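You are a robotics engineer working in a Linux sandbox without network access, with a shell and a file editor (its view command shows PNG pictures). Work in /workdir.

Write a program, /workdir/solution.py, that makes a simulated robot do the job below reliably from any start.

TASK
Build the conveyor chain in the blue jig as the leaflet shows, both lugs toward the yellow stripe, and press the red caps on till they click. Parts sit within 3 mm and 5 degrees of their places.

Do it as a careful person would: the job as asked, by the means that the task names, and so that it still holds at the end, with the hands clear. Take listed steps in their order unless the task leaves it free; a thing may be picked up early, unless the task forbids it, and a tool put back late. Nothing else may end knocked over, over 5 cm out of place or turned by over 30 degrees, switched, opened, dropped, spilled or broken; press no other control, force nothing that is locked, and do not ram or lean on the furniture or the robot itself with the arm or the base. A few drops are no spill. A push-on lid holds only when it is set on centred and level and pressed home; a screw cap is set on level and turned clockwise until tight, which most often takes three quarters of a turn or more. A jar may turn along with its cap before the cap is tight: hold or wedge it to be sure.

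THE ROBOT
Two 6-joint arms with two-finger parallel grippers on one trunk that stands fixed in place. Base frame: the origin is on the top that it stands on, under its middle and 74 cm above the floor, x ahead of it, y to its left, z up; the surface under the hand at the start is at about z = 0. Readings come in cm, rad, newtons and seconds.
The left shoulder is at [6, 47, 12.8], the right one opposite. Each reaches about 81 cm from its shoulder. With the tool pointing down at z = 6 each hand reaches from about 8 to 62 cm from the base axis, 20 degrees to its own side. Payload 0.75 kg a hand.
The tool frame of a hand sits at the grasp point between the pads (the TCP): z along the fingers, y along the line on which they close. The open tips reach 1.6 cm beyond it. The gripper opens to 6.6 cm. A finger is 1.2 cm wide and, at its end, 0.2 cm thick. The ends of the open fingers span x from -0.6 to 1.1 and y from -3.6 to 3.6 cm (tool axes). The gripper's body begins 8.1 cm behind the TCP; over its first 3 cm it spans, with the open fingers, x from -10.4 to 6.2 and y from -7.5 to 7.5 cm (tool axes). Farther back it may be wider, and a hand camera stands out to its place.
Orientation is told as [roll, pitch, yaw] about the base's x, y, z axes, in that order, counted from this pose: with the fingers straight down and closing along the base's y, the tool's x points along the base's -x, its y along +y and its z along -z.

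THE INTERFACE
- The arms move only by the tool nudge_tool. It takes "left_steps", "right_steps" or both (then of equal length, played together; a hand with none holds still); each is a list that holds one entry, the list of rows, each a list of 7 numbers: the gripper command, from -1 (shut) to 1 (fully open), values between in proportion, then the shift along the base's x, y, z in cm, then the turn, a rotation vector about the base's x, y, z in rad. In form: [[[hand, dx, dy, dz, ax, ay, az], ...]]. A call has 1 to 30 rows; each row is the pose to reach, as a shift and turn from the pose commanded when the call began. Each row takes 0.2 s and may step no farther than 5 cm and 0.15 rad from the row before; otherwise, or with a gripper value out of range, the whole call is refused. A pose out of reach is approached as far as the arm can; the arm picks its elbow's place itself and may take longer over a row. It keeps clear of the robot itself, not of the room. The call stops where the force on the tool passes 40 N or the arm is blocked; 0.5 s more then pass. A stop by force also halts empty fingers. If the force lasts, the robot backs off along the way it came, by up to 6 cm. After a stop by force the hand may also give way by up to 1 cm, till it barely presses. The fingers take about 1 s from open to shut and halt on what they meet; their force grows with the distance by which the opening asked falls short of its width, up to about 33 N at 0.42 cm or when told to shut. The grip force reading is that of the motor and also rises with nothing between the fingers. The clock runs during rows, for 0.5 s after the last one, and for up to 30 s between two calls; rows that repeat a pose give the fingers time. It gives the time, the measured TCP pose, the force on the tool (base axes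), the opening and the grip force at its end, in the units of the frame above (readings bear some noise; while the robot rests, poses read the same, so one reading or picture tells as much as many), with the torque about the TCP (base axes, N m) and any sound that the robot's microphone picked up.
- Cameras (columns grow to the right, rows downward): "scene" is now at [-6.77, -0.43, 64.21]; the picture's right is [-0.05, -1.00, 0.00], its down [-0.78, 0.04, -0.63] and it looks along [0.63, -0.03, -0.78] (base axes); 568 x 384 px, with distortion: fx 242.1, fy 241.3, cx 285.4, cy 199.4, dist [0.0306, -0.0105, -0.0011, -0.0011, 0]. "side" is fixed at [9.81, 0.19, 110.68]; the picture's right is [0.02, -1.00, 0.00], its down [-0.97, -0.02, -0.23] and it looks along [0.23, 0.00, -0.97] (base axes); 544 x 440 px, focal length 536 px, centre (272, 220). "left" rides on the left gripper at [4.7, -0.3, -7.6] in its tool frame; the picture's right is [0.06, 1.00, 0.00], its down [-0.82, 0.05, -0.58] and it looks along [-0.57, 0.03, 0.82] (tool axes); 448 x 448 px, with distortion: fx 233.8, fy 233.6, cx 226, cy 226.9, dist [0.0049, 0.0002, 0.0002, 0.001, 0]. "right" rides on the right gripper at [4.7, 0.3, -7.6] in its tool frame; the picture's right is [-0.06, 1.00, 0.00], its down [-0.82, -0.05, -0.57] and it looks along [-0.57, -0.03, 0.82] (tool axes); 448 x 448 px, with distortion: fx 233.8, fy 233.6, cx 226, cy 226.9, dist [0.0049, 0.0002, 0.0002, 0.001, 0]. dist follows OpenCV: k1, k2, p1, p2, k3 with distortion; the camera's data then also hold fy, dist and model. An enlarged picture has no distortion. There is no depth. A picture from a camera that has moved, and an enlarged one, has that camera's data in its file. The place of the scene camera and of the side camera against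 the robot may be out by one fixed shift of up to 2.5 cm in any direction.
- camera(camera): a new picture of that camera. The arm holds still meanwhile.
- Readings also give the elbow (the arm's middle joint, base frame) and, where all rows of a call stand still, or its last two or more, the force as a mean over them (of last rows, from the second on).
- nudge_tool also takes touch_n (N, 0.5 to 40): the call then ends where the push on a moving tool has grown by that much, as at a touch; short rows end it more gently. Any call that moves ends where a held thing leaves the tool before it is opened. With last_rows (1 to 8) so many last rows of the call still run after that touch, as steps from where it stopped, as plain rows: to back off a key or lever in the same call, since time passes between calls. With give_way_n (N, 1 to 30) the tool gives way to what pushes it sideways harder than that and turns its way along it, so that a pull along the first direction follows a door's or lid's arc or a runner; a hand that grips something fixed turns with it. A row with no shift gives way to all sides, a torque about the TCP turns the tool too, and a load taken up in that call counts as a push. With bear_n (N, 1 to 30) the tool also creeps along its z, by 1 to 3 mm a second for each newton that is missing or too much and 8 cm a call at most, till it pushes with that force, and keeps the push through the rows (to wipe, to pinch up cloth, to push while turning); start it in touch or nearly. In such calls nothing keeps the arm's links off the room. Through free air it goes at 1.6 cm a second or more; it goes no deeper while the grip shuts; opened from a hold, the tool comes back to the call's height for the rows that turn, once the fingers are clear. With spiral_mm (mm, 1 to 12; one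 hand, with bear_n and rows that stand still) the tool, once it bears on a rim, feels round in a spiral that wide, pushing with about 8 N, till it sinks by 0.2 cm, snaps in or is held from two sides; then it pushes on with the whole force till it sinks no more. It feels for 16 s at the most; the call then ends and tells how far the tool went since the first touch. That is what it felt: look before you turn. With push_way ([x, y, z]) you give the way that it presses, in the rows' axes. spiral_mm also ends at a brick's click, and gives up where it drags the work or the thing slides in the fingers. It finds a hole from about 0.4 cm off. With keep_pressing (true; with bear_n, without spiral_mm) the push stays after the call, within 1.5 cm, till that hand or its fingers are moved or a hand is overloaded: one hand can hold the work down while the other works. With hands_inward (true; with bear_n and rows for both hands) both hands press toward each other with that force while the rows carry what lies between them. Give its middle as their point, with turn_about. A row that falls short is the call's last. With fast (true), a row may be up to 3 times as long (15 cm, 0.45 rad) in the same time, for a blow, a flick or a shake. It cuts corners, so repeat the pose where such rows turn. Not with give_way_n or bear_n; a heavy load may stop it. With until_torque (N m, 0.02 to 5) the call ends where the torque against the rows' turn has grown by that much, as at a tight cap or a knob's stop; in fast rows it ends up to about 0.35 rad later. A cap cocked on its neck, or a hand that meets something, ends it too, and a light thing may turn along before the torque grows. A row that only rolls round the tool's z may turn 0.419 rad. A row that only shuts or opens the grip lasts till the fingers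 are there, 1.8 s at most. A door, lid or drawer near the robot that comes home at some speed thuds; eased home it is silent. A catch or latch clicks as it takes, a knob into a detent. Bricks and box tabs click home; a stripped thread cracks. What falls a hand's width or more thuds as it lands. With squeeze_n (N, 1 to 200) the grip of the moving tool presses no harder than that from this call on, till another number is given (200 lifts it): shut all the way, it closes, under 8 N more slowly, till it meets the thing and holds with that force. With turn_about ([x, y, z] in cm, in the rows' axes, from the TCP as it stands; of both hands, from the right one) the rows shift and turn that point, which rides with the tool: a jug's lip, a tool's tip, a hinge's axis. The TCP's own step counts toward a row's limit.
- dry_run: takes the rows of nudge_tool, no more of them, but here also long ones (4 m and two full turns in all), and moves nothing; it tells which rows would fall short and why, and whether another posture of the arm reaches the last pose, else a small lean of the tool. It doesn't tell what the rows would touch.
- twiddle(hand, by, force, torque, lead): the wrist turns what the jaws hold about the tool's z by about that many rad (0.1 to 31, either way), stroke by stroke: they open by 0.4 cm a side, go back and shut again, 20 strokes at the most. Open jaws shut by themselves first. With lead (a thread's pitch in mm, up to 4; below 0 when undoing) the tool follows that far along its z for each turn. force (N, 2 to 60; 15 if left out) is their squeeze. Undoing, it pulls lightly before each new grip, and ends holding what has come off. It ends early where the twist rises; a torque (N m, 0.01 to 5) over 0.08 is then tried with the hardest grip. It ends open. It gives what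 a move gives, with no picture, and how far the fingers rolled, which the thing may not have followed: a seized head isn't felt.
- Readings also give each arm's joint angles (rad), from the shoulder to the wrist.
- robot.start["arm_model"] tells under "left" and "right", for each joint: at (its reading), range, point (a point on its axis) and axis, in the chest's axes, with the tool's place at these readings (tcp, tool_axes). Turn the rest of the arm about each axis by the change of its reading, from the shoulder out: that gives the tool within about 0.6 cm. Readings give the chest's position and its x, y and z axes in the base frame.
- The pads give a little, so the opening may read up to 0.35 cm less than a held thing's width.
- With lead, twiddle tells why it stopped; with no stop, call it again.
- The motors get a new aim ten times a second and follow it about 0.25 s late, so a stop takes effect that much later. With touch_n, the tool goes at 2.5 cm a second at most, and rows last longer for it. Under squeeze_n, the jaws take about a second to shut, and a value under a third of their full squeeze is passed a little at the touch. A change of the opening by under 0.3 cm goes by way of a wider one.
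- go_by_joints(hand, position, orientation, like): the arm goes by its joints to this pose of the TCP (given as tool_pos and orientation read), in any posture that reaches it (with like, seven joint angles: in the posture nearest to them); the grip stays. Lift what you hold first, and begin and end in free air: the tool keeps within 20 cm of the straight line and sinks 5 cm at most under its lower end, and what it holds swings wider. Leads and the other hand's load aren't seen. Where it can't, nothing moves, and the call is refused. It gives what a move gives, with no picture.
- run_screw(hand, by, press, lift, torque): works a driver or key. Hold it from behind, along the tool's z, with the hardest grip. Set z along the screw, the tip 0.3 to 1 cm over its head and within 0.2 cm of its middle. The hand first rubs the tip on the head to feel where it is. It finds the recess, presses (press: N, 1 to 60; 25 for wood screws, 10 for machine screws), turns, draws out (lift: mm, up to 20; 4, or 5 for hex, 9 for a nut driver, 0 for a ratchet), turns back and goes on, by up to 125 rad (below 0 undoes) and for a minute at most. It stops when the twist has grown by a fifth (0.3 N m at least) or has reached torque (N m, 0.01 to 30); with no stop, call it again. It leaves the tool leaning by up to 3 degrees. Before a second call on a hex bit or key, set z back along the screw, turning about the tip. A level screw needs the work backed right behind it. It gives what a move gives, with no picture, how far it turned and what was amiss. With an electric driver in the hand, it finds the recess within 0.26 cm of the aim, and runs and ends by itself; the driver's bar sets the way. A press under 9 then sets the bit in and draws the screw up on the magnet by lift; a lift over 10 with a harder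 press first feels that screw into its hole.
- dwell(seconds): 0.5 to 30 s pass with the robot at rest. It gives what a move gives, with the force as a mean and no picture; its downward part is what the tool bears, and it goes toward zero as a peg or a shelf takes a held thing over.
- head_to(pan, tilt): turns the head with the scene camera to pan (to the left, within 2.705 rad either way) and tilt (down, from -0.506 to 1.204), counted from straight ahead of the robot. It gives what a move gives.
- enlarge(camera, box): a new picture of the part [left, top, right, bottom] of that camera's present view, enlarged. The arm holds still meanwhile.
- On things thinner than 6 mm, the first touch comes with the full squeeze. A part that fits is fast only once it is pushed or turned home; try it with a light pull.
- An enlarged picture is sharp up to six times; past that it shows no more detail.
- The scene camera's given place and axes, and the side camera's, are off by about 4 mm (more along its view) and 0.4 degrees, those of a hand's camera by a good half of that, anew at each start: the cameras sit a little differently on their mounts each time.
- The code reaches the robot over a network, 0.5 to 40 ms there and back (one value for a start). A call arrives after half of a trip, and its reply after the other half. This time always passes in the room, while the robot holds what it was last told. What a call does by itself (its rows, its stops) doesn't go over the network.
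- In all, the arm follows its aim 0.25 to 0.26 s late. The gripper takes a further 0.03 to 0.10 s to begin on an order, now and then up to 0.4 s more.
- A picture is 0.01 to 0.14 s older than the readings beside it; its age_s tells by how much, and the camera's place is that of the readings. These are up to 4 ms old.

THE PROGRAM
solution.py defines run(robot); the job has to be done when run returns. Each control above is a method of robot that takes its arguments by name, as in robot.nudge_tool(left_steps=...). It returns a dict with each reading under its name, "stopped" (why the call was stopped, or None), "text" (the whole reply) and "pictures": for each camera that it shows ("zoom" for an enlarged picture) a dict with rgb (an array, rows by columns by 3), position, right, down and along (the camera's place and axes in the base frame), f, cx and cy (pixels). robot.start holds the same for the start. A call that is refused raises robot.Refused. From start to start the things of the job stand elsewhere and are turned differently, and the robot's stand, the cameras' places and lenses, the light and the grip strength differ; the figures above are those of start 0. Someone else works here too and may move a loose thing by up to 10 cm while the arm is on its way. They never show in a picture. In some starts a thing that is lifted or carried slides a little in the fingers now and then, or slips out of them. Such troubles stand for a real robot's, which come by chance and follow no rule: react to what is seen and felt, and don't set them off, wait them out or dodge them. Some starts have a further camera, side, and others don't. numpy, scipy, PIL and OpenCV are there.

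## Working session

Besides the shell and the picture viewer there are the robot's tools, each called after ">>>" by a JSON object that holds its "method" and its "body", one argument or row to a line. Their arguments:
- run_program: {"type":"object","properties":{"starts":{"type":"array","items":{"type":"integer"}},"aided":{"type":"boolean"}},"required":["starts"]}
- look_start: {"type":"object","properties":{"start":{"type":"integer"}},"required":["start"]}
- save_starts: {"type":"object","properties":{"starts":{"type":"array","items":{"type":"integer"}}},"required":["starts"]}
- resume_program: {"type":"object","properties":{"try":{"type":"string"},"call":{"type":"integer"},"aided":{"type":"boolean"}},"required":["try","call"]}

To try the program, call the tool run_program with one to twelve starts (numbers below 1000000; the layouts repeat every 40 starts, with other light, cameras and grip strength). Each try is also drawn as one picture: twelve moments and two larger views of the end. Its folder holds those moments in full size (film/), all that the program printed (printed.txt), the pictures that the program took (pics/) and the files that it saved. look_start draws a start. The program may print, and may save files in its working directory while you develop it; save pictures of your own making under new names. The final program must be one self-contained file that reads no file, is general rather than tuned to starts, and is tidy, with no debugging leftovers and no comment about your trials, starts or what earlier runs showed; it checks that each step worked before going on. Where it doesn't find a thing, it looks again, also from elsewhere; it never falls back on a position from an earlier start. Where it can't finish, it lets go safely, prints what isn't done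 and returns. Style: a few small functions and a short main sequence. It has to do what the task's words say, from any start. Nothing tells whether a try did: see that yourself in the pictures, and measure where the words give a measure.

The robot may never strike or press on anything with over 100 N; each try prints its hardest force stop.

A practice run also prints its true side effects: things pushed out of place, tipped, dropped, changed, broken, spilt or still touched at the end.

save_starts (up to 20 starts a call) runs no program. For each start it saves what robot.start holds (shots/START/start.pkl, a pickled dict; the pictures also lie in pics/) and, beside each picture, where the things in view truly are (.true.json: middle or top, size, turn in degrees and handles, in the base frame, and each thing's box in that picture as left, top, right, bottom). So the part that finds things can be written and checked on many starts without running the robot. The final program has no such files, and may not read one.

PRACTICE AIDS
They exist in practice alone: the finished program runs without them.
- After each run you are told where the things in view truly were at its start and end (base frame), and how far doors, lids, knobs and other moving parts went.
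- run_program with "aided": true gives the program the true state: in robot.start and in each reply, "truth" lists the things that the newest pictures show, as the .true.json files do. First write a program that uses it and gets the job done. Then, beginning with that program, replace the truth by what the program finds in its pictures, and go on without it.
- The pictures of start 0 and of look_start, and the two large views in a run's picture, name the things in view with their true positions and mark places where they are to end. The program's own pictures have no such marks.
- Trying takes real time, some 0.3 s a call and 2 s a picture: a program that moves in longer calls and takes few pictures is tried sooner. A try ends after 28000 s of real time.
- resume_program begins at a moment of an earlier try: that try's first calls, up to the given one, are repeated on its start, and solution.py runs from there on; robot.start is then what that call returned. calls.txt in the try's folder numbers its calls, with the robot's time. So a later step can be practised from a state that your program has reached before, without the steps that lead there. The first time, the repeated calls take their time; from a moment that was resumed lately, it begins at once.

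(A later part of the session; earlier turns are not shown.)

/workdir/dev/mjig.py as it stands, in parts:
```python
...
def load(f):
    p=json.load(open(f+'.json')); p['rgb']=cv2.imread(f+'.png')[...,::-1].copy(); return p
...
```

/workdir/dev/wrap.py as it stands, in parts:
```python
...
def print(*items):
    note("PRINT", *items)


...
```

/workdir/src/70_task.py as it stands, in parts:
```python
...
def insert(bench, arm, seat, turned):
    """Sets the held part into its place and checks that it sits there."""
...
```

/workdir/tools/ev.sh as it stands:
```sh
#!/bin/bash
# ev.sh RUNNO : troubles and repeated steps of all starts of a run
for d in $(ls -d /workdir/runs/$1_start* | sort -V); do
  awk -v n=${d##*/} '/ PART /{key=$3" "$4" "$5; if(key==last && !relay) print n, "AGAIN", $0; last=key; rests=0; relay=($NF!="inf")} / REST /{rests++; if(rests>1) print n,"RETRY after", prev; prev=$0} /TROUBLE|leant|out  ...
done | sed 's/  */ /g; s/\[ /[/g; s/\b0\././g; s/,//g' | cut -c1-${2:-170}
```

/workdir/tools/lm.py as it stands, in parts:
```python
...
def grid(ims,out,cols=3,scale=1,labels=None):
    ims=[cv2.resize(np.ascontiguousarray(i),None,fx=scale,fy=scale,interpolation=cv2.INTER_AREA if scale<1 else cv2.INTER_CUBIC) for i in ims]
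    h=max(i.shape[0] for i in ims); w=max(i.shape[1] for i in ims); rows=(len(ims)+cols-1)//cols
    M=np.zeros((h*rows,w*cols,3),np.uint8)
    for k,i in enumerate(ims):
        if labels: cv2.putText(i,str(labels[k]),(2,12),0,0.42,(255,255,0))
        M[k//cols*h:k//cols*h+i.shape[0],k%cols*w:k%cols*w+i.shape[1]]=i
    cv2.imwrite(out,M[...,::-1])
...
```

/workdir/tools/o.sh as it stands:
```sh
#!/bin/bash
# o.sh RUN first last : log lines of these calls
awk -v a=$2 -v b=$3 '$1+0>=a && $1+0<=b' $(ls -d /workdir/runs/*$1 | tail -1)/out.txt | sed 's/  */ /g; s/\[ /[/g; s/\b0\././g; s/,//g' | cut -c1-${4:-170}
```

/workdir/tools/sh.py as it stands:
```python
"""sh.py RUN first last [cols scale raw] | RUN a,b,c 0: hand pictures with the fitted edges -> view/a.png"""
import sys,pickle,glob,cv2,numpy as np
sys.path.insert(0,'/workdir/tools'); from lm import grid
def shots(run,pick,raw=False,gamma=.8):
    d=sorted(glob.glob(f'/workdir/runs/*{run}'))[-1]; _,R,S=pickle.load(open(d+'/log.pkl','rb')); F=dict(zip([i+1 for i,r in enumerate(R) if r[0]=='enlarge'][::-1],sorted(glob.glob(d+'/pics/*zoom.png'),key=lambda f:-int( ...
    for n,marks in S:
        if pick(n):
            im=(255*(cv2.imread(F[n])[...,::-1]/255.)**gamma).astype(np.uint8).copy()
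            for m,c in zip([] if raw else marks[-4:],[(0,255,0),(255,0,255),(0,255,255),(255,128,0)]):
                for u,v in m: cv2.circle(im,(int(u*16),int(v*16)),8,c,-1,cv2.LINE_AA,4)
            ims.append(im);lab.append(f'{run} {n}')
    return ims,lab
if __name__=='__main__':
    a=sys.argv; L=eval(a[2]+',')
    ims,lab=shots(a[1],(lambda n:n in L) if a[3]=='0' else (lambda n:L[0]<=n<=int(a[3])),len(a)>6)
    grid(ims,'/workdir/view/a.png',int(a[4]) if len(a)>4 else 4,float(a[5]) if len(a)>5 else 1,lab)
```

>>> {"method": "run_program", "body": {
  "starts": [0,3,7,9,11,12,13,14,15,16,17,18]
}}

```text
start 0: the program ran to its end; ended at 977 s after 628 calls; force stops 0; side effects: none; picture: runs/013_start0/film.png
truly, at the start (base frame, cm): pin link middle [27.1, 6.5, 2.3], turned 130.0 degrees; lug plate middle [30.3, -27.1, 1.4], turned -86.0 degrees; pin link middle [18.5, 29.2, 2.3], turned 144.0 degrees; lug plate middle [55.2, -36.1, 1.4], turned -59.0 degrees; bush link middle [58.0, 30.7, 1.4], turned 152.0 degrees; inner plate middle [33.7, 38.7, 1.6], turned -106.0 degrees; bush link middle [45.9, 9.6, 1.4], turned -53.0 degrees; inner plate middle [39.5, 36.9, 1.6], turned -109.0 degrees; bush link middle [45.3, 0.7, 1.4], turned 16.0 degrees; inner plate middle [45.2, 35.1, 1.6], turned -106.0 degrees; chain roller middle [43.4, -17.3, 0.9], turned 3.0 degrees; chain roller middle [23.8, -30.9, 0.9], turned -7.0 degrees; chain roller middle [46.7, -27.5, 0.9], turned 107.0 degrees; chain roller middle [45.0, -7.8, 0.9], turned 4.0 degrees; chain roller middle [61.4, -24.6, 0.9], turned 150.0 degrees; chain roller middle [49.0, -16.4, 0.9], turned 80.0 degrees
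truly, at the end (base frame, cm): pin link middle [36.5, -2.3, 3.8], turned 90.0 degrees; lug plate middle [37.0, 10.3, 6.0], turned -90.0 degrees; pin link middle [36.5, 10.3, 3.8], turned 90.0 degrees; lug plate middle [37.1, -2.3, 6.0], turned -90.0 degrees; bush link middle [36.5, 16.6, 3.2], turned -90.0 degrees; inner plate middle [36.5, 16.6, 4.4], turned 91.0 degrees; bush link middle [36.5, 4.0, 3.3], turned -89.0 degrees; inner plate middle [36.5, 4.1, 4.4], turned -89.0 degrees; bush link middle [36.5, -8.6, 3.2], turned 89.0 degrees; inner plate middle [36.6, -8.6, 4.4], turned -91.0 degrees; chain roller middle [36.5, 7.2, 3.2], turned -103.0 degrees; chain roller middle [36.5, -11.8, 3.2], turned 7.0 degrees; chain roller middle [36.6, -5.5, 3.2], turned -44.0 degrees; chain roller middle [36.5, 19.8, 3.2], turned -101.0 degrees; chain roller middle [36.6, 0.9, 3.2], turned 180.0 degrees; chain roller middle [36.5, 13.5, 3.2], turned 49.0 degrees
calls 628 troubles 0 parts 21 rests 21

start 3: the program ran to its end; ended at 981 s after 679 calls; force stops 0; side effects: none; picture: runs/013_start3/film.png
truly, at the start (base frame, cm): pin link middle [33.6, -7.7, 2.3], turned 105.0 degrees; lug plate middle [14.6, -29.9, 1.4], turned -79.0 degrees; pin link middle [12.8, 9.9, 2.3], turned -82.0 degrees; lug plate middle [28.9, -37.5, 1.4], turned -48.0 degrees; bush link middle [34.7, 13.2, 1.4], turned 66.0 degrees; inner plate middle [15.6, 30.6, 1.6], turned -86.0 degrees; bush link middle [16.0, -11.7, 1.4], turned 115.0 degrees; inner plate middle [21.6, 31.0, 1.6], turned -89.0 degrees; bush link middle [50.7, -28.4, 1.4], turned -173.0 degrees; inner plate middle [27.6, 31.3, 1.6], turned -86.0 degrees; chain roller middle [40.5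, -8.4, 0.9], turned -76.0 degrees; chain roller middle [37.8, -29.7, 0.9], turned -111.0 degrees; chain roller middle [39.8, -19.9, 0.9], turned 68.0 degrees; chain roller middle [-0.9, -23.8, 0.9], turned -78.0 degrees; chain roller middle [6.0, -18.6, 0.9], turned 163.0 degrees; chain roller middle [31.4, -18.0, 0.9], turned -52.0 degrees
truly, at the end (base frame, cm): pin link middle [26.5, -2.3, 3.8], turned 90.0 degrees; lug plate middle [27.0, 10.3, 6.0], turned -90.0 degrees; pin link middle [26.5, 10.3, 3.8], turned 90.0 degrees; lug plate middle [27.0, -2.3, 6.0], turned -90.0 degrees; bush link middle [26.5, 16.6, 3.2], turned 90.0 degrees; inner plate middle [26.5, -8.6, 4.4], turned 91.0 degrees; bush link middle [26.4, 4.0, 3.3], turned 90.0 degrees; inner plate middle [26.4, 4.0, 4.4], turned 90.0 degrees; bush link middle [26.5, -8.6, 3.2], turned -89.0 degrees; inner plate middle [26.5, 16.6, 4.4], turned 90.0 degrees; chain roller middle [26.5, 19.8, 3.2], turned 134.0 degrees; chain roller middle [26.5, -11.8, 3.2], turned 146.0 degrees; chain roller middle [26.4, 0.9, 3.2], turned 113.0 degrees; chain roller middle [26.4, -5.4, 3.2], turned -107.0 degrees; chain roller middle [26.5, 7.2, 3.2], turned -2.0 degrees; chain roller middle [26.5, 13.5, 3.2], turned -158.0 degrees
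calls 679 troubles 2 parts 23 rests 23

start 7: the program ran to its end; ended at 1083 s after 580 calls; force stops 1, the hardest at 41 N; side effects: none; picture: runs/013_start7/film.png
truly, at the start (base frame, cm): pin link middle [11.3, 8.4, 2.3], turned 140.0 degrees; lug plate middle [48.4, -35.1, 1.4], turned -9.0 degrees; pin link middle [22.5, 28.0, 2.3], turned 176.0 degrees; lug plate middle [46.0, -25.0, 1.4], turned 2.0 degrees; bush link middle [42.9, 24.8, 1.4], turned -27.0 degrees; inner plate middle [35.8, 38.3, 1.6], turned -77.0 degrees; bush link middle [56.1, 27.8, 1.4], turned -179.0 degrees; inner plate middle [41.6, 39.5, 1.6], turned -80.0 degrees; bush link middle [47.1, -1.8, 1.4], turned 48.0 degrees; inner plate middle [47.5, 40.8, 1.6], turned -77.0 degrees; chain roller middle [50.3, 11.2, 0.9], turned -20.0 degrees; chain roller middle [30.2, 6.3, 0.9], turned 54.0 degrees; chain roller middle [42.2, -11.7, 0.9], turned 58.0 degrees; chain roller middle [55.7, -25.2, 0.9], turned -116.0 degrees; chain roller middle [9.5, -18.9, 0.9], turned 171.0 degrees; chain roller middle [19.9, -3.5, 0.9], turned 4.0 degrees
truly, at the end (base frame, cm): pin link middle [36.5, -2.4, 3.8], turned 90.0 degrees; lug plate middle [48.4, -35.1, 1.4], turned -9.0 degrees; pin link middle [36.5, 10.3, 3.8], turned -90.0 degrees; lug plate middle [46.0, -25.0, 1.4], turned 2.0 degrees; bush link middle [36.4, -8.7, 5.9], turned -91.0 degrees; inner plate middle [35.8, 38.3, 1.6], turned -77.0 degrees; bush link middle [12.9, 2.1, 1.4], turned 91.0 degrees; inner plate middle [41.6, 39.5, 1.6], turned -80.0 degrees; bush link middle [36.5, -8.6, 3.2], turned 91.0 degrees; inner plate middle [47.5, 40.8, 1.6], turned -77.0 degrees; chain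 roller middle [50.3, 11.2, 0.9], turned -20.0 degrees; chain roller middle [30.2, 6.3, 0.9], turned 54.0 degrees; chain roller middle [42.2, -11.7, 0.9], turned 58.0 degrees; chain roller middle [55.7, -25.2, 0.9], turned -116.0 degrees; chain roller middle [9.5, -18.9, 0.9], turned 171.0 degrees; chain roller middle [19.9, -3.5, 0.9], turned 4.0 degrees
calls 580 troubles 8 parts 10 rests 5  580 PRINT Not finished, as a bush link could not be put in. Still to put in: 3 x bush link, 6 x roller, 3 x inner plate, 2 x lug plate, 4 x cap.

start 9: the program ran to its end; ended at 947 s after 629 calls; force stops 0; side effects: none; picture: runs/013_start9/film.png
truly, at the start (base frame, cm): pin link middle [10.7, 24.5, 2.3], turned -113.0 degrees; lug plate middle [27.7, -29.8, 1.4], turned 3.0 degrees; pin link middle [26.7, 27.5, 2.3], turned 176.0 degrees; lug plate middle [29.1, 2.1, 1.4], turned -140.0 degrees; bush link middle [45.1, 16.4, 1.4], turned -131.0 degrees; inner plate middle [37.5, 32.7, 1.6], turned -92.0 degrees; bush link middle [27.8, 16.1, 1.4], turned -14.0 degrees; inner plate middle [43.5, 32.3, 1.6], turned -95.0 degrees; bush link middle [45.4, -6.5, 1.4], turned -96.0 degrees; inner plate middle [49.5, 32.0, 1.6], turned -92.0 degrees; chain roller middle [42.5, -15.5, 0.9], turned 139.0 degrees; chain roller middle [65.9, -25.9, 0.9], turned -65.0 degrees; chain roller middle [43.7, -27.0, 0.9], turned -26.0 degrees; chain roller middle [24.3, -7.4, 0.9], turned 100.0 degrees; chain roller middle [34.6, -20.3, 0.9], turned 93.0 degrees; chain roller middle [22.2, -15.5, 0.9], turned -124.0 degrees
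truly, at the end (base frame, cm): pin link middle [36.5, -2.3, 3.8], turned 90.0 degrees; lug plate middle [37.1, -2.4, 6.0], turned -90.0 degrees; pin link middle [36.5, 10.3, 3.8], turned -90.0 degrees; lug plate middle [37.0, 10.2, 6.0], turned -90.0 degrees; bush link middle [36.5, 16.6, 3.2], turned 90.0 degrees; inner plate middle [36.5, 16.6, 4.4], turned -90.0 degrees; bush link middle [36.5, 4.0, 3.3], turned -90.0 degrees; inner plate middle [36.5, 3.9, 4.4], turned -90.0 degrees; bush link middle [36.5, -8.6, 3.2], turned 90.0 degrees; inner plate middle [36.5, -8.6, 4.4], turned -91.0 degrees; chain roller middle [36.5, 13.5, 3.2], turned 36.0 degrees; chain roller middle [36.6, -5.5, 3.2], turned -36.0 degrees; chain roller middle [36.5, -11.8, 3.2], turned -11.0 degrees; chain roller middle [36.5, 19.7, 3.2], turned -50.0 degrees; chain roller middle [36.6, 0.8, 3.2], turned -106.0 degrees; chain roller middle [36.5, 7.1, 3.2], turned 11.0 degrees
calls 629 troubles 1 parts 21 rests 20

start 11: the program ran to its end; ended at 1205 s after 827 calls; force stops 0; side effects: none; picture: runs/013_start11/film.png
truly, at the start (base frame, cm): pin link middle [6.0, 32.5, 2.3], turned 35.0 degrees; lug plate middle [17.8, -11.6, 1.4], turned -66.0 degrees; pin link middle [39.5, 16.8, 2.3], turned -97.0 degrees; lug plate middle [26.5, -21.3, 1.4], turned -81.0 degrees; bush link middle [54.7, 42.0, 1.4], turned 115.0 degrees; inner plate middle [31.1, 40.0, 1.6], turned -100.0 degrees; bush link middle [11.9, 2.8, 1.4], turned 52.0 degrees; inner plate middle [37.0, 38.8, 1.6], turned -103.0 degrees; bush link middle [42.8, -15.2, 1.4], turned 95.0 degrees; inner plate middle [42.9, 37.6, 1.6], turned -100.0 degrees; chain roller middle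 [55.4, -27.0, 0.9], turned -1.0 degrees; chain roller middle [0.2, -20.5, 0.9], turned 9.0 degrees; chain roller middle [54.9, -20.9, 0.9], turned 57.0 degrees; chain roller middle [36.9, -4.3, 0.9], turned 123.0 degrees; chain roller middle [46.3, -34.8, 0.9], turned 28.0 degrees; chain roller middle [19.2, -22.6, 0.9], turned -111.0 degrees
truly, at the end (base frame, cm): pin link middle [31.5, 10.3, 3.8], turned 89.0 degrees; lug plate middle [32.0, 10.3, 6.0], turned -91.0 degrees; pin link middle [31.5, -2.4, 3.8], turned -90.0 degrees; lug plate middle [32.1, -2.4, 6.0], turned -90.0 degrees; bush link middle [31.5, 16.6, 3.2], turned -90.0 degrees; inner plate middle [31.5, 16.5, 4.4], turned -90.0 degrees; bush link middle [31.5, 4.0, 3.3], turned 91.0 degrees; inner plate middle [31.4, 4.0, 4.4], turned -89.0 degrees; bush link middle [31.5, -8.6, 3.2], turned -91.0 degrees; inner plate middle [31.5, -8.7, 4.4], turned -91.0 degrees; chain roller middle [31.6, -5.5, 3.2], turned -137.0 degrees; chain roller middle [31.5, 13.4, 3.2], turned 99.0 degrees; chain roller middle [31.5, 7.1, 3.2], turned 58.0 degrees; chain roller middle [31.5, 19.7, 3.2], turned -74.0 degrees; chain roller middle [31.5, -11.8, 3.2], turned -77.0 degrees; chain roller middle [31.6, 0.8, 3.2], turned 86.0 degrees
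calls 827 troubles 1 parts 25 rests 31

start 12: the program ran to its end; ended at 926 s after 611 calls; force stops 0; side effects: none; picture: runs/013_start12/film.png
truly, at the start (base frame, cm): pin link middle [12.7, 21.7, 2.3], turned 47.0 degrees; lug plate middle [20.4, -19.7, 1.4], turned -69.0 degrees; pin link middle [7.2, 32.7, 2.3], turned -9.0 degrees; lug plate middle [8.2, -32.5, 1.4], turned 54.0 degrees; bush link middle [31.7, 25.4, 1.4], turned -91.0 degrees; inner plate middle [21.7, 35.7, 1.6], turned -69.0 degrees; bush link middle [35.3, 14.0, 1.4], turned 107.0 degrees; inner plate middle [27.4, 37.7, 1.6], turned -72.0 degrees; bush link middle [14.9, 7.0, 1.4], turned -109.0 degrees; inner plate middle [33.0, 39.8, 1.6], turned -69.0 degrees; chain roller middle [34.4, 3.2, 0.9], turned 89.0 degrees; chain roller middle [36.1, -43.0, 0.9], turned 145.0 degrees; chain roller middle [28.1, -20.0, 0.9], turned -13.0 degrees; chain roller middle [34.5, -28.8, 0.9], turned -159.0 degrees; chain roller middle [38.6, -36.6, 0.9], turned -135.0 degrees; chain roller middle [39.3, -7.9, 0.9], turned 139.0 degrees
truly, at the end (base frame, cm): pin link middle [26.5, -2.2, 3.8], turned -89.0 degrees; lug plate middle [27.0, 10.4, 6.0], turned -91.0 degrees; pin link middle [26.5, 10.4, 3.8], turned -91.0 degrees; lug plate middle [27.0, -2.2, 6.0], turned -89.0 degrees; bush link middle [26.5, 16.6, 3.2], turned -89.0 degrees; inner plate middle [26.5, -8.6, 4.4], turned 90.0 degrees; bush link middle [26.5, 4.1, 3.3], turned 90.0 degrees; inner plate middle [26.5, 4.1, 4.4], turned -90.0 degrees; bush link middle [26.5, -8.6, 3.2], turned 90.0 degrees; inner plate middle [26.5, 16.7, 4.4], turned 91.0 degrees; chain roller middle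 [26.5, 19.8, 3.2], turned -17.0 degrees; chain roller middle [26.5, -11.7, 3.2], turned -20.0 degrees; chain roller middle [26.5, 7.2, 3.2], turned -161.0 degrees; chain roller middle [26.5, 0.9, 3.2], turned 157.0 degrees; chain roller middle [26.5, -5.4, 3.2], turned 89.0 degrees; chain roller middle [26.6, 13.5, 3.2], turned -86.0 degrees
calls 611 troubles 0 parts 20 rests 20

start 13: the program ran to its end; ended at 1026 s after 666 calls; force stops 0; side effects: none; picture: runs/013_start13/film.png
truly, at the start (base frame, cm): pin link middle [28.3, 11.1, 2.3], turned 154.0 degrees; lug plate middle [9.4, -9.1, 1.4], turned -81.0 degrees; pin link middle [28.1, 39.6, 2.3], turned -127.0 degrees; lug plate middle [27.4, -12.4, 1.4], turned 71.0 degrees; bush link middle [24.8, 24.9, 1.4], turned -180.0 degrees; inner plate middle [42.5, 34.8, 1.6], turned -110.0 degrees; bush link middle [45.3, 12.7, 1.4], turned -124.0 degrees; inner plate middle [48.2, 32.7, 1.6], turned -113.0 degrees; bush link middle [39.2, -29.4, 1.4], turned 36.0 degrees; inner plate middle [53.8, 30.5, 1.6], turned -110.0 degrees; chain roller middle [59.3, -25.9, 0.9], turned -4.0 degrees; chain roller middle [50.4, -21.9, 0.9], turned -158.0 degrees; chain roller middle [30.8, -41.4, 0.9], turned 79.0 degrees; chain roller middle [38.5, -44.7, 0.9], turned -53.0 degrees; chain roller middle [19.8, -29.9, 0.9], turned 30.0 degrees; chain roller middle [55.9, -33.0, 0.9], turned 32.0 degrees
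truly, at the end (base frame, cm): pin link middle [36.5, -2.3, 3.8], turned 90.0 degrees; lug plate middle [37.1, 10.3, 6.0], turned -90.0 degrees; pin link middle [36.6, 10.3, 3.8], turned -90.0 degrees; lug plate middle [37.0, -2.3, 6.0], turned -89.0 degrees; bush link middle [36.5, 16.6, 3.2], turned -89.0 degrees; inner plate middle [36.5, 16.7, 4.4], turned 91.0 degrees; bush link middle [36.5, 4.0, 3.3], turned 89.0 degrees; inner plate middle [36.5, 4.0, 4.4], turned -91.0 degrees; bush link middle [36.5, -8.6, 3.2], turned -90.0 degrees; inner plate middle [36.5, -8.6, 4.4], turned -90.0 degrees; chain roller middle [36.6, 13.5, 3.2], turned -1.0 degrees; chain roller middle [36.5, 19.7, 3.2], turned 127.0 degrees; chain roller middle [36.5, -5.4, 3.2], turned -87.0 degrees; chain roller middle [36.4, -11.7, 3.2], turned -83.0 degrees; chain roller middle [36.6, 7.2, 3.2], turned -149.0 degrees; chain roller middle [36.5, 0.9, 3.2], turned 76.0 degrees
calls 666 troubles 1 parts 22 rests 21

start 14: the program ran to its end; ended at 1306 s after 839 calls; force stops 0; side effects: none; picture: runs/013_start14/film.png
truly, at the start (base frame, cm): pin link middle [20.8, -3.5, 2.3], turned -160.0 degrees; lug plate middle [23.0, -32.0, 1.4], turned 92.0 degrees; pin link middle [23.6, 16.3, 2.3], turned 55.0 degrees; lug plate middle [26.3, -18.0, 1.4], turned -166.0 degrees; bush link middle [7.6, 11.8, 1.4], turned 168.0 degrees; inner plate middle [44.3, 35.0, 1.6], turned -83.0 degrees; bush link middle [45.1, 5.5, 1.4], turned 175.0 degrees; inner plate middle [50.2, 35.6, 1.6], turned -86.0 degrees; bush link middle [45.7, -5.0, 1.4], turned 93.0 degrees; inner plate middle [56.2, 36.2, 1.6], turned -83.0 degrees; chain roller middle [46.8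, -33.1, 0.9], turned -155.0 degrees; chain roller middle [55.5, -42.6, 0.9], turned 3.0 degrees; chain roller middle [41.2, -18.4, 0.9], turned -75.0 degrees; chain roller middle [50.5, -13.3, 0.9], turned -97.0 degrees; chain roller middle [52.6, -21.9, 0.9], turned -67.0 degrees; chain roller middle [46.6, -41.9, 0.9], turned 56.0 degrees
truly, at the end (base frame, cm): pin link middle [36.5, -2.3, 3.8], turned -90.0 degrees; lug plate middle [37.0, -2.3, 6.0], turned -90.0 degrees; pin link middle [36.5, 10.3, 3.8], turned -90.0 degrees; lug plate middle [37.0, 10.3, 6.0], turned -90.0 degrees; bush link middle [36.6, 16.6, 3.2], turned -89.0 degrees; inner plate middle [36.5, -8.7, 4.4], turned 89.0 degrees; bush link middle [36.5, 4.0, 3.3], turned -90.0 degrees; inner plate middle [36.5, 4.0, 4.4], turned 90.0 degrees; bush link middle [36.5, -8.6, 3.2], turned 89.0 degrees; inner plate middle [36.5, 16.6, 4.4], turned 91.0 degrees; chain roller middle [36.6, 0.9, 3.2], turned 40.0 degrees; chain roller middle [36.5, -11.8, 3.2], turned -116.0 degrees; chain roller middle [36.5, 13.5, 3.2], turned -133.0 degrees; chain roller middle [36.5, 19.7, 3.2], turned 39.0 degrees; chain roller middle [36.6, 7.2, 3.2], turned -23.0 degrees; chain roller middle [36.6, -5.5, 3.2], turned -33.0 degrees
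calls 839 troubles 2 parts 25 rests 22

start 15: the program ran to its end; ended at 938 s after 630 calls; force stops 0; side effects: none; picture: runs/013_start15/film.png
truly, at the start (base frame, cm): pin link middle [11.1, 21.2, 2.3], turned 156.0 degrees; lug plate middle [12.0, -20.6, 1.4], turned -125.0 degrees; pin link middle [21.2, 30.7, 2.3], turned 53.0 degrees; lug plate middle [58.2, -34.7, 1.4], turned -65.0 degrees; bush link middle [55.2, 31.6, 1.4], turned 102.0 degrees; inner plate middle [30.3, 36.8, 1.6], turned -101.0 degrees; bush link middle [23.9, 16.5, 1.4], turned 60.0 degrees; inner plate middle [36.2, 35.5, 1.6], turned -104.0 degrees; bush link middle [42.2, -3.6, 1.4], turned 24.0 degrees; inner plate middle [42.0, 34.3, 1.6], turned -101.0 degrees; chain roller middle [20.2, -27.7, 0.9], turned 106.0 degrees; chain roller middle [22.3, -8.6, 0.9], turned 125.0 degrees; chain roller middle [37.3, -39.5, 0.9], turned -84.0 degrees; chain roller middle [20.7, 8.3, 0.9], turned 85.0 degrees; chain roller middle [38.9, -18.2, 0.9], turned -59.0 degrees; chain roller middle [27.1, -28.1, 0.9], turned 137.0 degrees
truly, at the end (base frame, cm): pin link middle [31.5, -2.3, 3.8], turned -90.0 degrees; lug plate middle [32.1, 10.4, 6.0], turned -90.0 degrees; pin link middle [31.6, 10.3, 3.8], turned 90.0 degrees; lug plate middle [32.1, -2.3, 6.0], turned -90.0 degrees; bush link middle [31.5, 16.6, 3.2], turned 91.0 degrees; inner plate middle [31.5, 16.7, 4.4], turned 90.0 degrees; bush link middle [31.6, 4.0, 3.3], turned 90.0 degrees; inner plate middle [31.6, 4.0, 4.4], turned 90.0 degrees; bush link middle [31.5, -8.6, 3.2], turned -90.0 degrees; inner plate middle [31.4, -8.5, 4.4], turned -90.0 degrees; chain roller middle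 [31.5, 0.9, 3.2], turned -104.0 degrees; chain roller middle [31.6, 13.4, 3.2], turned 140.0 degrees; chain roller middle [31.5, -11.7, 3.2], turned -114.0 degrees; chain roller middle [31.5, 19.7, 3.2], turned 130.0 degrees; chain roller middle [31.6, 7.1, 3.2], turned 107.0 degrees; chain roller middle [31.5, -5.4, 3.2], turned -177.0 degrees
calls 630 troubles 0 parts 21 rests 21

start 16: the program ran to its end; ended at 936 s after 621 calls; force stops 0; side effects: none; picture: runs/013_start16/film.png
truly, at the start (base frame, cm): pin link middle [17.0, 23.9, 2.3], turned -27.0 degrees; lug plate middle [37.6, -25.5, 1.4], turned -57.0 degrees; pin link middle [30.1, 31.9, 2.3], turned 148.0 degrees; lug plate middle [24.9, -24.7, 1.4], turned -177.0 degrees; bush link middle [48.4, 23.2, 1.4], turned -142.0 degrees; inner plate middle [45.3, 39.0, 1.6], turned -111.0 degrees; bush link middle [47.0, 7.8, 1.4], turned 83.0 degrees; inner plate middle [50.8, 36.7, 1.6], turned -114.0 degrees; bush link middle [29.6, 5.6, 1.4], turned -113.0 degrees; inner plate middle [56.3, 34.4, 1.6], turned -111.0 degrees; chain roller middle [21.6, -2.9, 0.9], turned 59.0 degrees; chain roller middle [27.1, -38.5, 0.9], turned 31.0 degrees; chain roller middle [42.0, -44.2, 0.9], turned -49.0 degrees; chain roller middle [18.1, -31.4, 0.9], turned -97.0 degrees; chain roller middle [43.7, -34.2, 0.9], turned 5.0 degrees; chain roller middle [44.1, -4.4, 0.9], turned -30.0 degrees
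truly, at the end (base frame, cm): pin link middle [36.5, -2.3, 3.8], turned -90.0 degrees; lug plate middle [37.1, -2.3, 6.0], turned -90.0 degrees; pin link middle [36.5, 10.3, 3.8], turned -90.0 degrees; lug plate middle [37.0, 10.3, 6.0], turned -90.0 degrees; bush link middle [36.5, 16.6, 3.2], turned 90.0 degrees; inner plate middle [36.5, 16.7, 4.4], turned -90.0 degrees; bush link middle [36.5, 4.0, 3.3], turned 90.0 degrees; inner plate middle [36.5, 4.0, 4.4], turned -90.0 degrees; bush link middle [36.5, -8.6, 3.2], turned 89.0 degrees; inner plate middle [36.5, -8.6, 4.4], turned 89.0 degrees; chain roller middle [36.5, 19.8, 3.2], turned -91.0 degrees; chain roller middle [36.6, -5.4, 3.2], turned -149.0 degrees; chain roller middle [36.5, -11.7, 3.2], turned -64.0 degrees; chain roller middle [36.4, 7.1, 3.2], turned 69.0 degrees; chain roller middle [36.5, 0.9, 3.2], turned 170.0 degrees; chain roller middle [36.5, 13.5, 3.2], turned 90.0 degrees
calls 621 troubles 0 parts 21 rests 20

start 17: the program ran to its end; ended at 975 s after 649 calls; force stops 0; side effects: none; picture: runs/013_start17/film.png
truly, at the start (base frame, cm): pin link middle [3.9, 22.4, 2.3], turned -159.0 degrees; lug plate middle [38.2, -14.2, 1.4], turned 94.0 degrees; pin link middle [17.1, 20.1, 2.3], turned -76.0 degrees; lug plate middle [18.1, -2.1, 1.4], turned -85.0 degrees; bush link middle [32.9, 43.3, 1.4], turned -176.0 degrees; inner plate middle [27.2, 33.2, 1.6], turned -83.0 degrees; bush link middle [35.0, 12.7, 1.4], turned 4.0 degrees; inner plate middle [33.1, 33.8, 1.6], turned -86.0 degrees; bush link middle [39.0, -1.3, 1.4], turned 91.0 degrees; inner plate middle [39.1, 34.4, 1.6], turned -83.0 degrees; chain roller middle [5.5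, -18.6, 0.9], turned -83.0 degrees; chain roller middle [31.3, -22.7, 0.9], turned 70.0 degrees; chain roller middle [55.1, -19.2, 0.9], turned -25.0 degrees; chain roller middle [45.4, -23.0, 0.9], turned -16.0 degrees; chain roller middle [0.8, -29.6, 0.9], turned -168.0 degrees; chain roller middle [24.5, -19.4, 0.9], turned -35.0 degrees
truly, at the end (base frame, cm): pin link middle [26.4, 10.3, 3.8], turned 90.0 degrees; lug plate middle [27.0, -2.3, 6.0], turned -91.0 degrees; pin link middle [26.5, -2.3, 3.8], turned 90.0 degrees; lug plate middle [27.0, 10.3, 6.0], turned -91.0 degrees; bush link middle [26.5, 16.6, 3.2], turned -90.0 degrees; inner plate middle [26.5, -8.7, 4.4], turned 89.0 degrees; bush link middle [26.5, 4.0, 3.3], turned 91.0 degrees; inner plate middle [26.5, 3.9, 4.4], turned -89.0 degrees; bush link middle [26.5, -8.6, 3.2], turned -90.0 degrees; inner plate middle [26.5, 16.6, 4.4], turned 90.0 degrees; chain roller middle [26.5, 19.8, 3.2], turned -172.0 degrees; chain roller middle [26.5, 0.8, 3.2], turned 84.0 degrees; chain roller middle [26.5, 13.4, 3.2], turned 6.0 degrees; chain roller middle [26.5, -5.4, 3.2], turned 149.0 degrees; chain roller middle [26.4, -11.8, 3.2], turned 147.0 degrees; chain roller middle [26.5, 7.1, 3.2], turned 174.0 degrees
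calls 649 troubles 0 parts 20 rests 23

start 18: the program ran to its end; ended at 594 s after 411 calls; force stops 0; side effects: none; picture: runs/013_start18/film.png
truly, at the start (base frame, cm): pin link middle [35.0, -5.0, 2.3], turned 165.0 degrees; lug plate middle [19.5, -26.2, 1.4], turned 74.0 degrees; pin link middle [11.2, 5.6, 2.3], turned -76.0 degrees; lug plate middle [49.5, -42.5, 1.4], turned 17.0 degrees; bush link middle [7.4, 20.0, 1.4], turned -155.0 degrees; inner plate middle [28.1, 26.0, 1.6], turned -76.0 degrees; bush link middle [36.0, 3.7, 1.4], turned 16.0 degrees; inner plate middle [34.0, 27.3, 1.6], turned -79.0 degrees; bush link middle [34.4, -16.0, 1.4], turned 114.0 degrees; inner plate middle [39.8, 28.7, 1.6], turned -76.0 degrees; chain roller middle [9.1, -14.9, 0.9], turned 71.0 degrees; chain roller middle [18.1, -46.3, 0.9], turned 160.0 degrees; chain roller middle [34.5, -26.6, 0.9], turned 96.0 degrees; chain roller middle [28.1, -40.6, 0.9], turned 145.0 degrees; chain roller middle [5.0, -34.1, 0.9], turned 142.0 degrees; chain roller middle [31.9, -49.1, 0.9], turned -132.0 degrees
truly, at the end (base frame, cm): pin link middle [26.5, -12.3, 3.8], turned 91.0 degrees; lug plate middle [19.5, -26.2, 1.4], turned 74.0 degrees; pin link middle [26.5, 0.3, 3.8], turned -91.0 degrees; lug plate middle [49.5, -42.5, 1.4], turned 17.0 degrees; bush link middle [26.5, 6.6, 3.2], turned 90.0 degrees; inner plate middle [28.1, 26.0, 1.6], turned -76.0 degrees; bush link middle [26.4, -6.0, 3.3], turned -90.0 degrees; inner plate middle [34.0, 27.3, 1.6], turned -79.0 degrees; bush link middle [26.5, -18.6, 3.2], turned 90.0 degrees; inner plate middle [39.8, 28.7, 1.6], turned -76.0 degrees; chain roller middle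 [26.5, 9.7, 3.2], turned -96.0 degrees; chain roller middle [18.1, -46.3, 0.9], turned 160.0 degrees; chain roller middle [26.5, 3.5, 3.2], turned -98.0 degrees; chain roller middle [26.4, -9.1, 3.2], turned -154.0 degrees; chain roller middle [26.4, -2.9, 3.2], turned 172.0 degrees; chain roller middle [31.9, -49.1, 0.9], turned -132.0 degrees
calls 411 troubles 8 parts 17 rests 9  411 PRINT Not finished, as a roller could not be put in. Still to put in: 2 x roller, 3 x inner plate, 2 x lug plate, 4 x cap.
```

```bash
cd /workdir && mkdir -p keep && cp -r src keep/src013 && bash tools/ev.sh 013 150; for d in runs/013*; do echo -n "${d##*start}:$(grep -c 'heard: snap' $d/out.txt) "; done
```

```text
013_start0 RETRY after 253 REST roller [-.17 .1 1.73 .15 .31 -.06]
013_start3 RETRY after 50 REST pin link [.05 .07 .36 .2 -.3 -.03]
013_start3 RETRY after 58 REST pin link [.05 .08 .28 -.14 .21 -.06]
013_start3 RETRY after 63 REST pin link [.01 .05 .4 -.14 .01 -.25]
013_start3 80 TROUBLE the pin link is not seen where it should be
013_start3 AGAIN 94 PART pin link 1 [37.06 -11.51 -. ] right .01 [. -90. .] inf
013_start3 636 TROUBLE something is in the way of the right hand
013_start7 122 TROUBLE the bush link is not seen where it should be
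013_start7 AGAIN 166 PART bush link 2 [43.64 4.03 . ] left .78 [20. 50. .] inf
013_start7 193 TROUBLE the bush link is not seen where it should be
013_start7 AGAIN 238 PART bush link 2 [-7.95 -2.1 -. ] right .88 [20. 50. 180.] inf
013_start7 243 TROUBLE the bush link is not seen where it should be
013_start7 AGAIN 288 PART bush link 2 [41.73 24.51 -. ] left 2.20 [-25. -100. .] inf
013_start7 302 TROUBLE the jig is not seen where it should be
013_start7 AGAIN 357 PART bush link 2 [18.17 6.07 . ] right .03 [. -90. 180.] inf
013_start7 RETRY after 401 REST bush link [-.02 .23 4.09 .43 .23 -.28]
013_start7 413 TROUBLE the bush link is not seen where it should be
013_start7 AGAIN 457 PART bush link 2 [54.69 27.35 . ] left 2.65 [35. 90. .] inf
013_start7 475 TROUBLE something is in the way of the left hand
013_start7 AGAIN 529 PART bush link 2 [27.57 -59.88 . ] right 10.69 [35. 70. 180.] 10.97
013_start7 532 TROUBLE the right arm fell short (stopped in row 3 (right hand): the force on the tool passed its limit at 41 N (the readings are from 
013_start7 578 TROUBLE the right arm fell short (out of reach)
013_start9 273 TROUBLE the roller is not seen where it should be
013_start9 AGAIN 286 PART roller .50 [24.89 -23.22 . ] right .09 [10. . 120.] inf
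013_start11 AGAIN 135 PART bush link 2 [31.81 -8.44 2.24] right .01 [. 90. .] inf
013_start11 AGAIN 161 PART bush link 2 [31.82 -8.47 2.31] right .01 [. 90. .] inf
013_start11 AGAIN 191 PART bush link 2 [31.8 -8.45 2.36] right .01 [. 90. .] inf
013_start11 RETRY after 214 REST bush link [.01 .03 4.27 .34 .57 -. ]
013_start11 AGAIN 231 PART bush link 2 [31.79 -8.44 2.15] right .01 [. 90. .] inf
013_start11 RETRY after 250 REST bush link [-.01 .11 4.21 .49 .41 -.01]
013_start11 RETRY after 256 REST bush link [-.03 .2 4.28 .44 .15 -.08]
013_start11 RETRY after 262 REST bush link [.02 .05 4.25 .23 .32 -.07]
013_start11 268 TROUBLE the bush link does not go in
013_start11 AGAIN 312 PART bush link 2 [20.4 -.32 . ] right .02 [. 90. 180.] inf
013_start11 RETRY after 329 REST bush link [-.14 .37 3.64 .66 .4 -.15]
013_start11 RETRY after 486 REST roller [-.15 .03 1.74 .34 .35 .05]
013_start13 RETRY after 288 REST roller [-.3 .16 1.81 .37 .59 .09]
013_start13 422 TROUBLE something is in the way of the left hand
013_start13 AGAIN 443 PART inner plate 0 [17.41 2.19 1.4 ] left .06 [. . 180.] inf
013_start14 34 TROUBLE the pin link is not seen where it should be
013_start14 AGAIN 48 PART pin link -1 [18.76 22.3 . ] left .01 [. 90. 180.] inf
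013_start14 74 TROUBLE something is in the way of the left hand
013_start14 AGAIN 95 PART pin link -1 [18.05 5.96 -. ] left .01 [. -90. 180.] inf
013_start14 RETRY after 157 REST pin link [-.03 .24 .49 .21 .33 -.12]
013_start14 RETRY after 416 REST roller [-.09 .03 1.78 .07 .5 -.17]
013_start15 RETRY after 108 REST bush link [-.05 -.02 4.24 .51 .98 -.34]
013_start17 RETRY after 85 REST pin link [.07 -.16 .39 -.11 -.26 -.27]
013_start17 RETRY after 95 REST pin link [.04 -.11 .47 .4 -.22 -.15]
013_start17 RETRY after 285 REST roller [-.19 .05 1.73 .15 .54 -.05]
013_start18 297 TROUBLE the right arm fell short (out of reach)
013_start18 AGAIN 310 PART roller 1.50 [17.84 -46.7 . ] right 2.37 [28. . 315.] inf
013_start18 313 TROUBLE the right arm fell short (out of reach)
013_start18 AGAIN 326 PART roller 1.50 [17.84 -46.7 . ] right 3.45 [28. . 315.] 3.49
013_start18 329 TROUBLE the right arm fell short (out of reach)
013_start18 345 TROUBLE the right arm fell short (out of reach)
013_start18 361 TROUBLE the right arm fell short (out of reach)
013_start18 377 TROUBLE the right arm fell short (out of reach)
013_start18 393 TROUBLE the right arm fell short (out of reach)
013_start18 409 TROUBLE the right arm fell short (out of reach)
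0:4 11:4 12:4 13:4 14:4 15:4 16:4 17:4 18:0 3:5 7:0 9:4 
```

```bash
cd /workdir && bash tools/o.sh 013_start7 100 123 170 | grep -v " settle \|see_load"; bash tools/o.sh 013_start18 290 297 400; python - <<'E'
import pickle
_,R,S=pickle.load(open('/workdir/runs/013_start18/log.pkl','rb'))
print(R[295][2]['text'][-900:]);print(R[296][2]['text'][-900:])
E
python - <<'E'
import sys; sys.path.insert(0,'/workdir/tools')
from sh import *
a,l=shots('013_start7',lambda n:n in(122,302,413)); b,m=shots('013_start11',lambda n:n in(135,161,191))
grid(a+b,'/workdir/view/a.png',3,1,l+m)
E
```

```text
 100 r move 176.70 [35.68 -5.94 9.93] [.23 -.23 -.07 -.63 -.07 -.29] w .70 F [-5.6 -8.5 -3.2]
 102 HELD [. -3.15 -.88 -.49 -.09 -89. ]
 102 fit learn 510 .74 [.02 -.08 .05 -.27 -1.17 -.11] z .00
 102 ALIGN [-.05 -.04 -5.59 -.01 -.86 -.54]
 104 HELD [.09 -3.11 -.81 .39 -.12 -89.91]
 104 fit align 271 .56 [.06 .01 -.18 -.5 -.44 .01] z -.13
 104 ALIGN [.11 .1 -.38 1.15 -1.2 .98]
 106 HELD [.09 -3.1 -.79 .38 .04 -89.91]
 106 fit align 264 .57 [-. -.02 -.09 .2 -.49 .08] z -.16
 106 ALIGN [.08 .03 -.03 .65 .27 .09]
 113 r move 192.80 [35.54 -5.66 2.22] [. .01 .31 -.07 -.16 -.08] w .70 F [.2 .7 5.4]
 114 r move 194.20 [35.57 -5.63 2.19] [.03 .03 .54 .04 -.28 -.08] w .71 F [-1.3 .3 8.1]
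 114 REST pin link [-.03 .05 .19 .28 .04 -.07]
 115 r grip 195.10 [35.54 -5.7 2.22] w .70 F [-1.8 -2.8 -2.6]
 116 r grip 196.10 [35.53 -5.75 2.25] w 3.00 F [-1.5 -.4 -.7]
 117 r move 197.80 [35.53 -5.68 4.78] [-. .07 .04 .12 .02 -.04] w 3.00 F [.3 .6 -2.9]
 118 fit inspect 360 .59 [-. . .22 -.02 .64 -.21] z -.01
 118 fit inspect 293 .79 [-.03 -.03 -.06 1.05 .27 -.01] z 1.42
 118 SEATED pin link 1.00 [.03 .03 -.06 -1.05 -.27 -.01] .79
 118 PART bush link 2 [45.99 -1.99 -. ] right .61 [10. 50. 180.] inf
 119 r move 199.90 [35.57 -5.62 10.01] [.04 .06 .01 .02 .03 .15] w 3.00 F [.3 .9 -3.7]
 120 r move 203.50 [43.95 -4.26 9.82] [.06 -.03 -.18 -1.03 -.06 -.08] w 3.00 F [-8.8 -8.7 -1.9]
 122 fit learn 350 .12 [-.79 1.58 .07 .2 .31 -1.25] z .07
 122 PRINT Looking again as the bush link is not seen where it should be.
 122 TROUBLE the bush link is not seen where it should be
 123 r move 206.50 [43.99 -4.35 10.12] [-.01 -.14 .12 -.18 -.09 -.05] w 3.00 F [-7.6 -8.3 -2.1]
 290 r move 438.90 [26.08 -9.72 5.04] [-.08 -.22 -.07 -.34 .06 -.1 ] w 4.58 F [-.4 -.4 -2.9]
 291 fit inspect 929 .74 [.01 .03 .04 -.11 -.04 .09] z .07
 291 fit inspect 180 .79 [-.03 -.01 .07 -.22 .28 . ] z 2.43
 291 SEATED roller .50 [-.03 -. .07 -.14 .33 . ] .79
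 291 PART roller 1.50 [17.84 -46.7 . ] right 1.32 [28. . 315.] inf
 292 r move 441.20 [26.04 -9.88 9.95] [-.04 -.16 -.05 -.03 -.06 -.32] w 4.58 F [-.9 -.1 -3.8]
 293 r move 444.40 [17.8 -46.74 10.41] [.19 .02 .41 .12 -1.87 -.07] w 4.58 F [3.4 2.2 1.1]
 294 r settle 445.90 [17.8 -46.7 7.67] [.19 .07 .23 .18 -.62 .22] w 4.58 F [.5 .8 2.6]
 295 fit learn 188 .87 [.01 -.17 -.02 -.19 -.49 . ] z -.02
 297 r move 448.60 [17.71 -46.78 7.05] [.1 .12 4.12 .2 . .1 ] w 4.58 F [.8 .1 3.0]
 297 PRINT Looking again as the right arm fell short (out of reach).
 297 TROUBLE the right arm fell short (out of reach)
26.29]
left_orientation: [-0.018, -0.03, 0.021]
left_contact_force: [0.3, -0.2, 0.0]
left_ft_torque: [-0.03, 0.05, 0.03]
left_grip_width: 3.02
left_finger_force: 0.1
left_joint angles: [0.34, -0.529, 0.0, 1.948, 0.005, 1.688, 0.361]
left_elbow: [-3.39, 50.29, 41.7]
right_tool_pos: [19.06, -45.87, 8.62]
right_orientation: [0.009, 0.486, 0.225]
right_contact_force: [0.8, 1.3, 2.6]
right_ft_torque: [0.07, 0.07, 0.06]
right_grip_width: 4.58
right_finger_force: 0.0
right_joint angles: [0.136, -0.272, 0.0, 2.445, -0.033, 1.452, -0.077]
right_elbow: [3.71, -47.29, 43.3]
right hand out of reach, approached as far as the arm can: row 2 (row 2: the arm would meet the robot's body; short by 0.4 cm and 0.0 rad)
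right joints allow a turn about the tool's z of: [0.349, 0.0]
chest position: [-0.0, -0.02, 12.79]
chest axes: [[1.0, 0.0, 0.0], [0.0, 1.0, 0.0], [0.0, 0.0, 1.0]]
head pan, tilt: [0.0, 1.101]
time: 448.6
left_tool_pos: [25.17, 40.1, 26.29]
left_orientation: [-0.018, -0.03, 0.021]
left_contact_force: [-0.4, 0.5, -0.6]
left_mean force: [-0.08, -0.13, -0.06]
left_ft_torque: [-0.02, 0.03, 0.02]
left_grip_width: 3.02
left_finger_force: 0.1
left_joint angles: [0.34, -0.529, 0.0, 1.948, 0.005, 1.688, 0.361]
left_elbow: [-3.39, 50.29, 41.7]
right_tool_pos: [19.05, -45.87, 8.59]
right_orientation: [0.009, 0.486, 0.225]
right_contact_force: [0.8, 0.1, 3.0]
right_mean force: [0.57, 0.42, 2.53]
right_ft_torque: [0.06, 0.09, 0.01]
right_grip_width: 4.58
right_finger_force: 0.0
right_joint angles: [0.136, -0.272, 0.0, 2.447, -0.033, 1.45, -0.075]
right_elbow: [3.71, -47.29, 43.3]
chest position: [-0.0, -0.02, 12.79]
chest axes: [[1.0, 0.0, 0.0], [0.0, 1.0, 0.0], [0.0, 0.0, 1.0]]
head pan, tilt: [0.0, 1.101]
```

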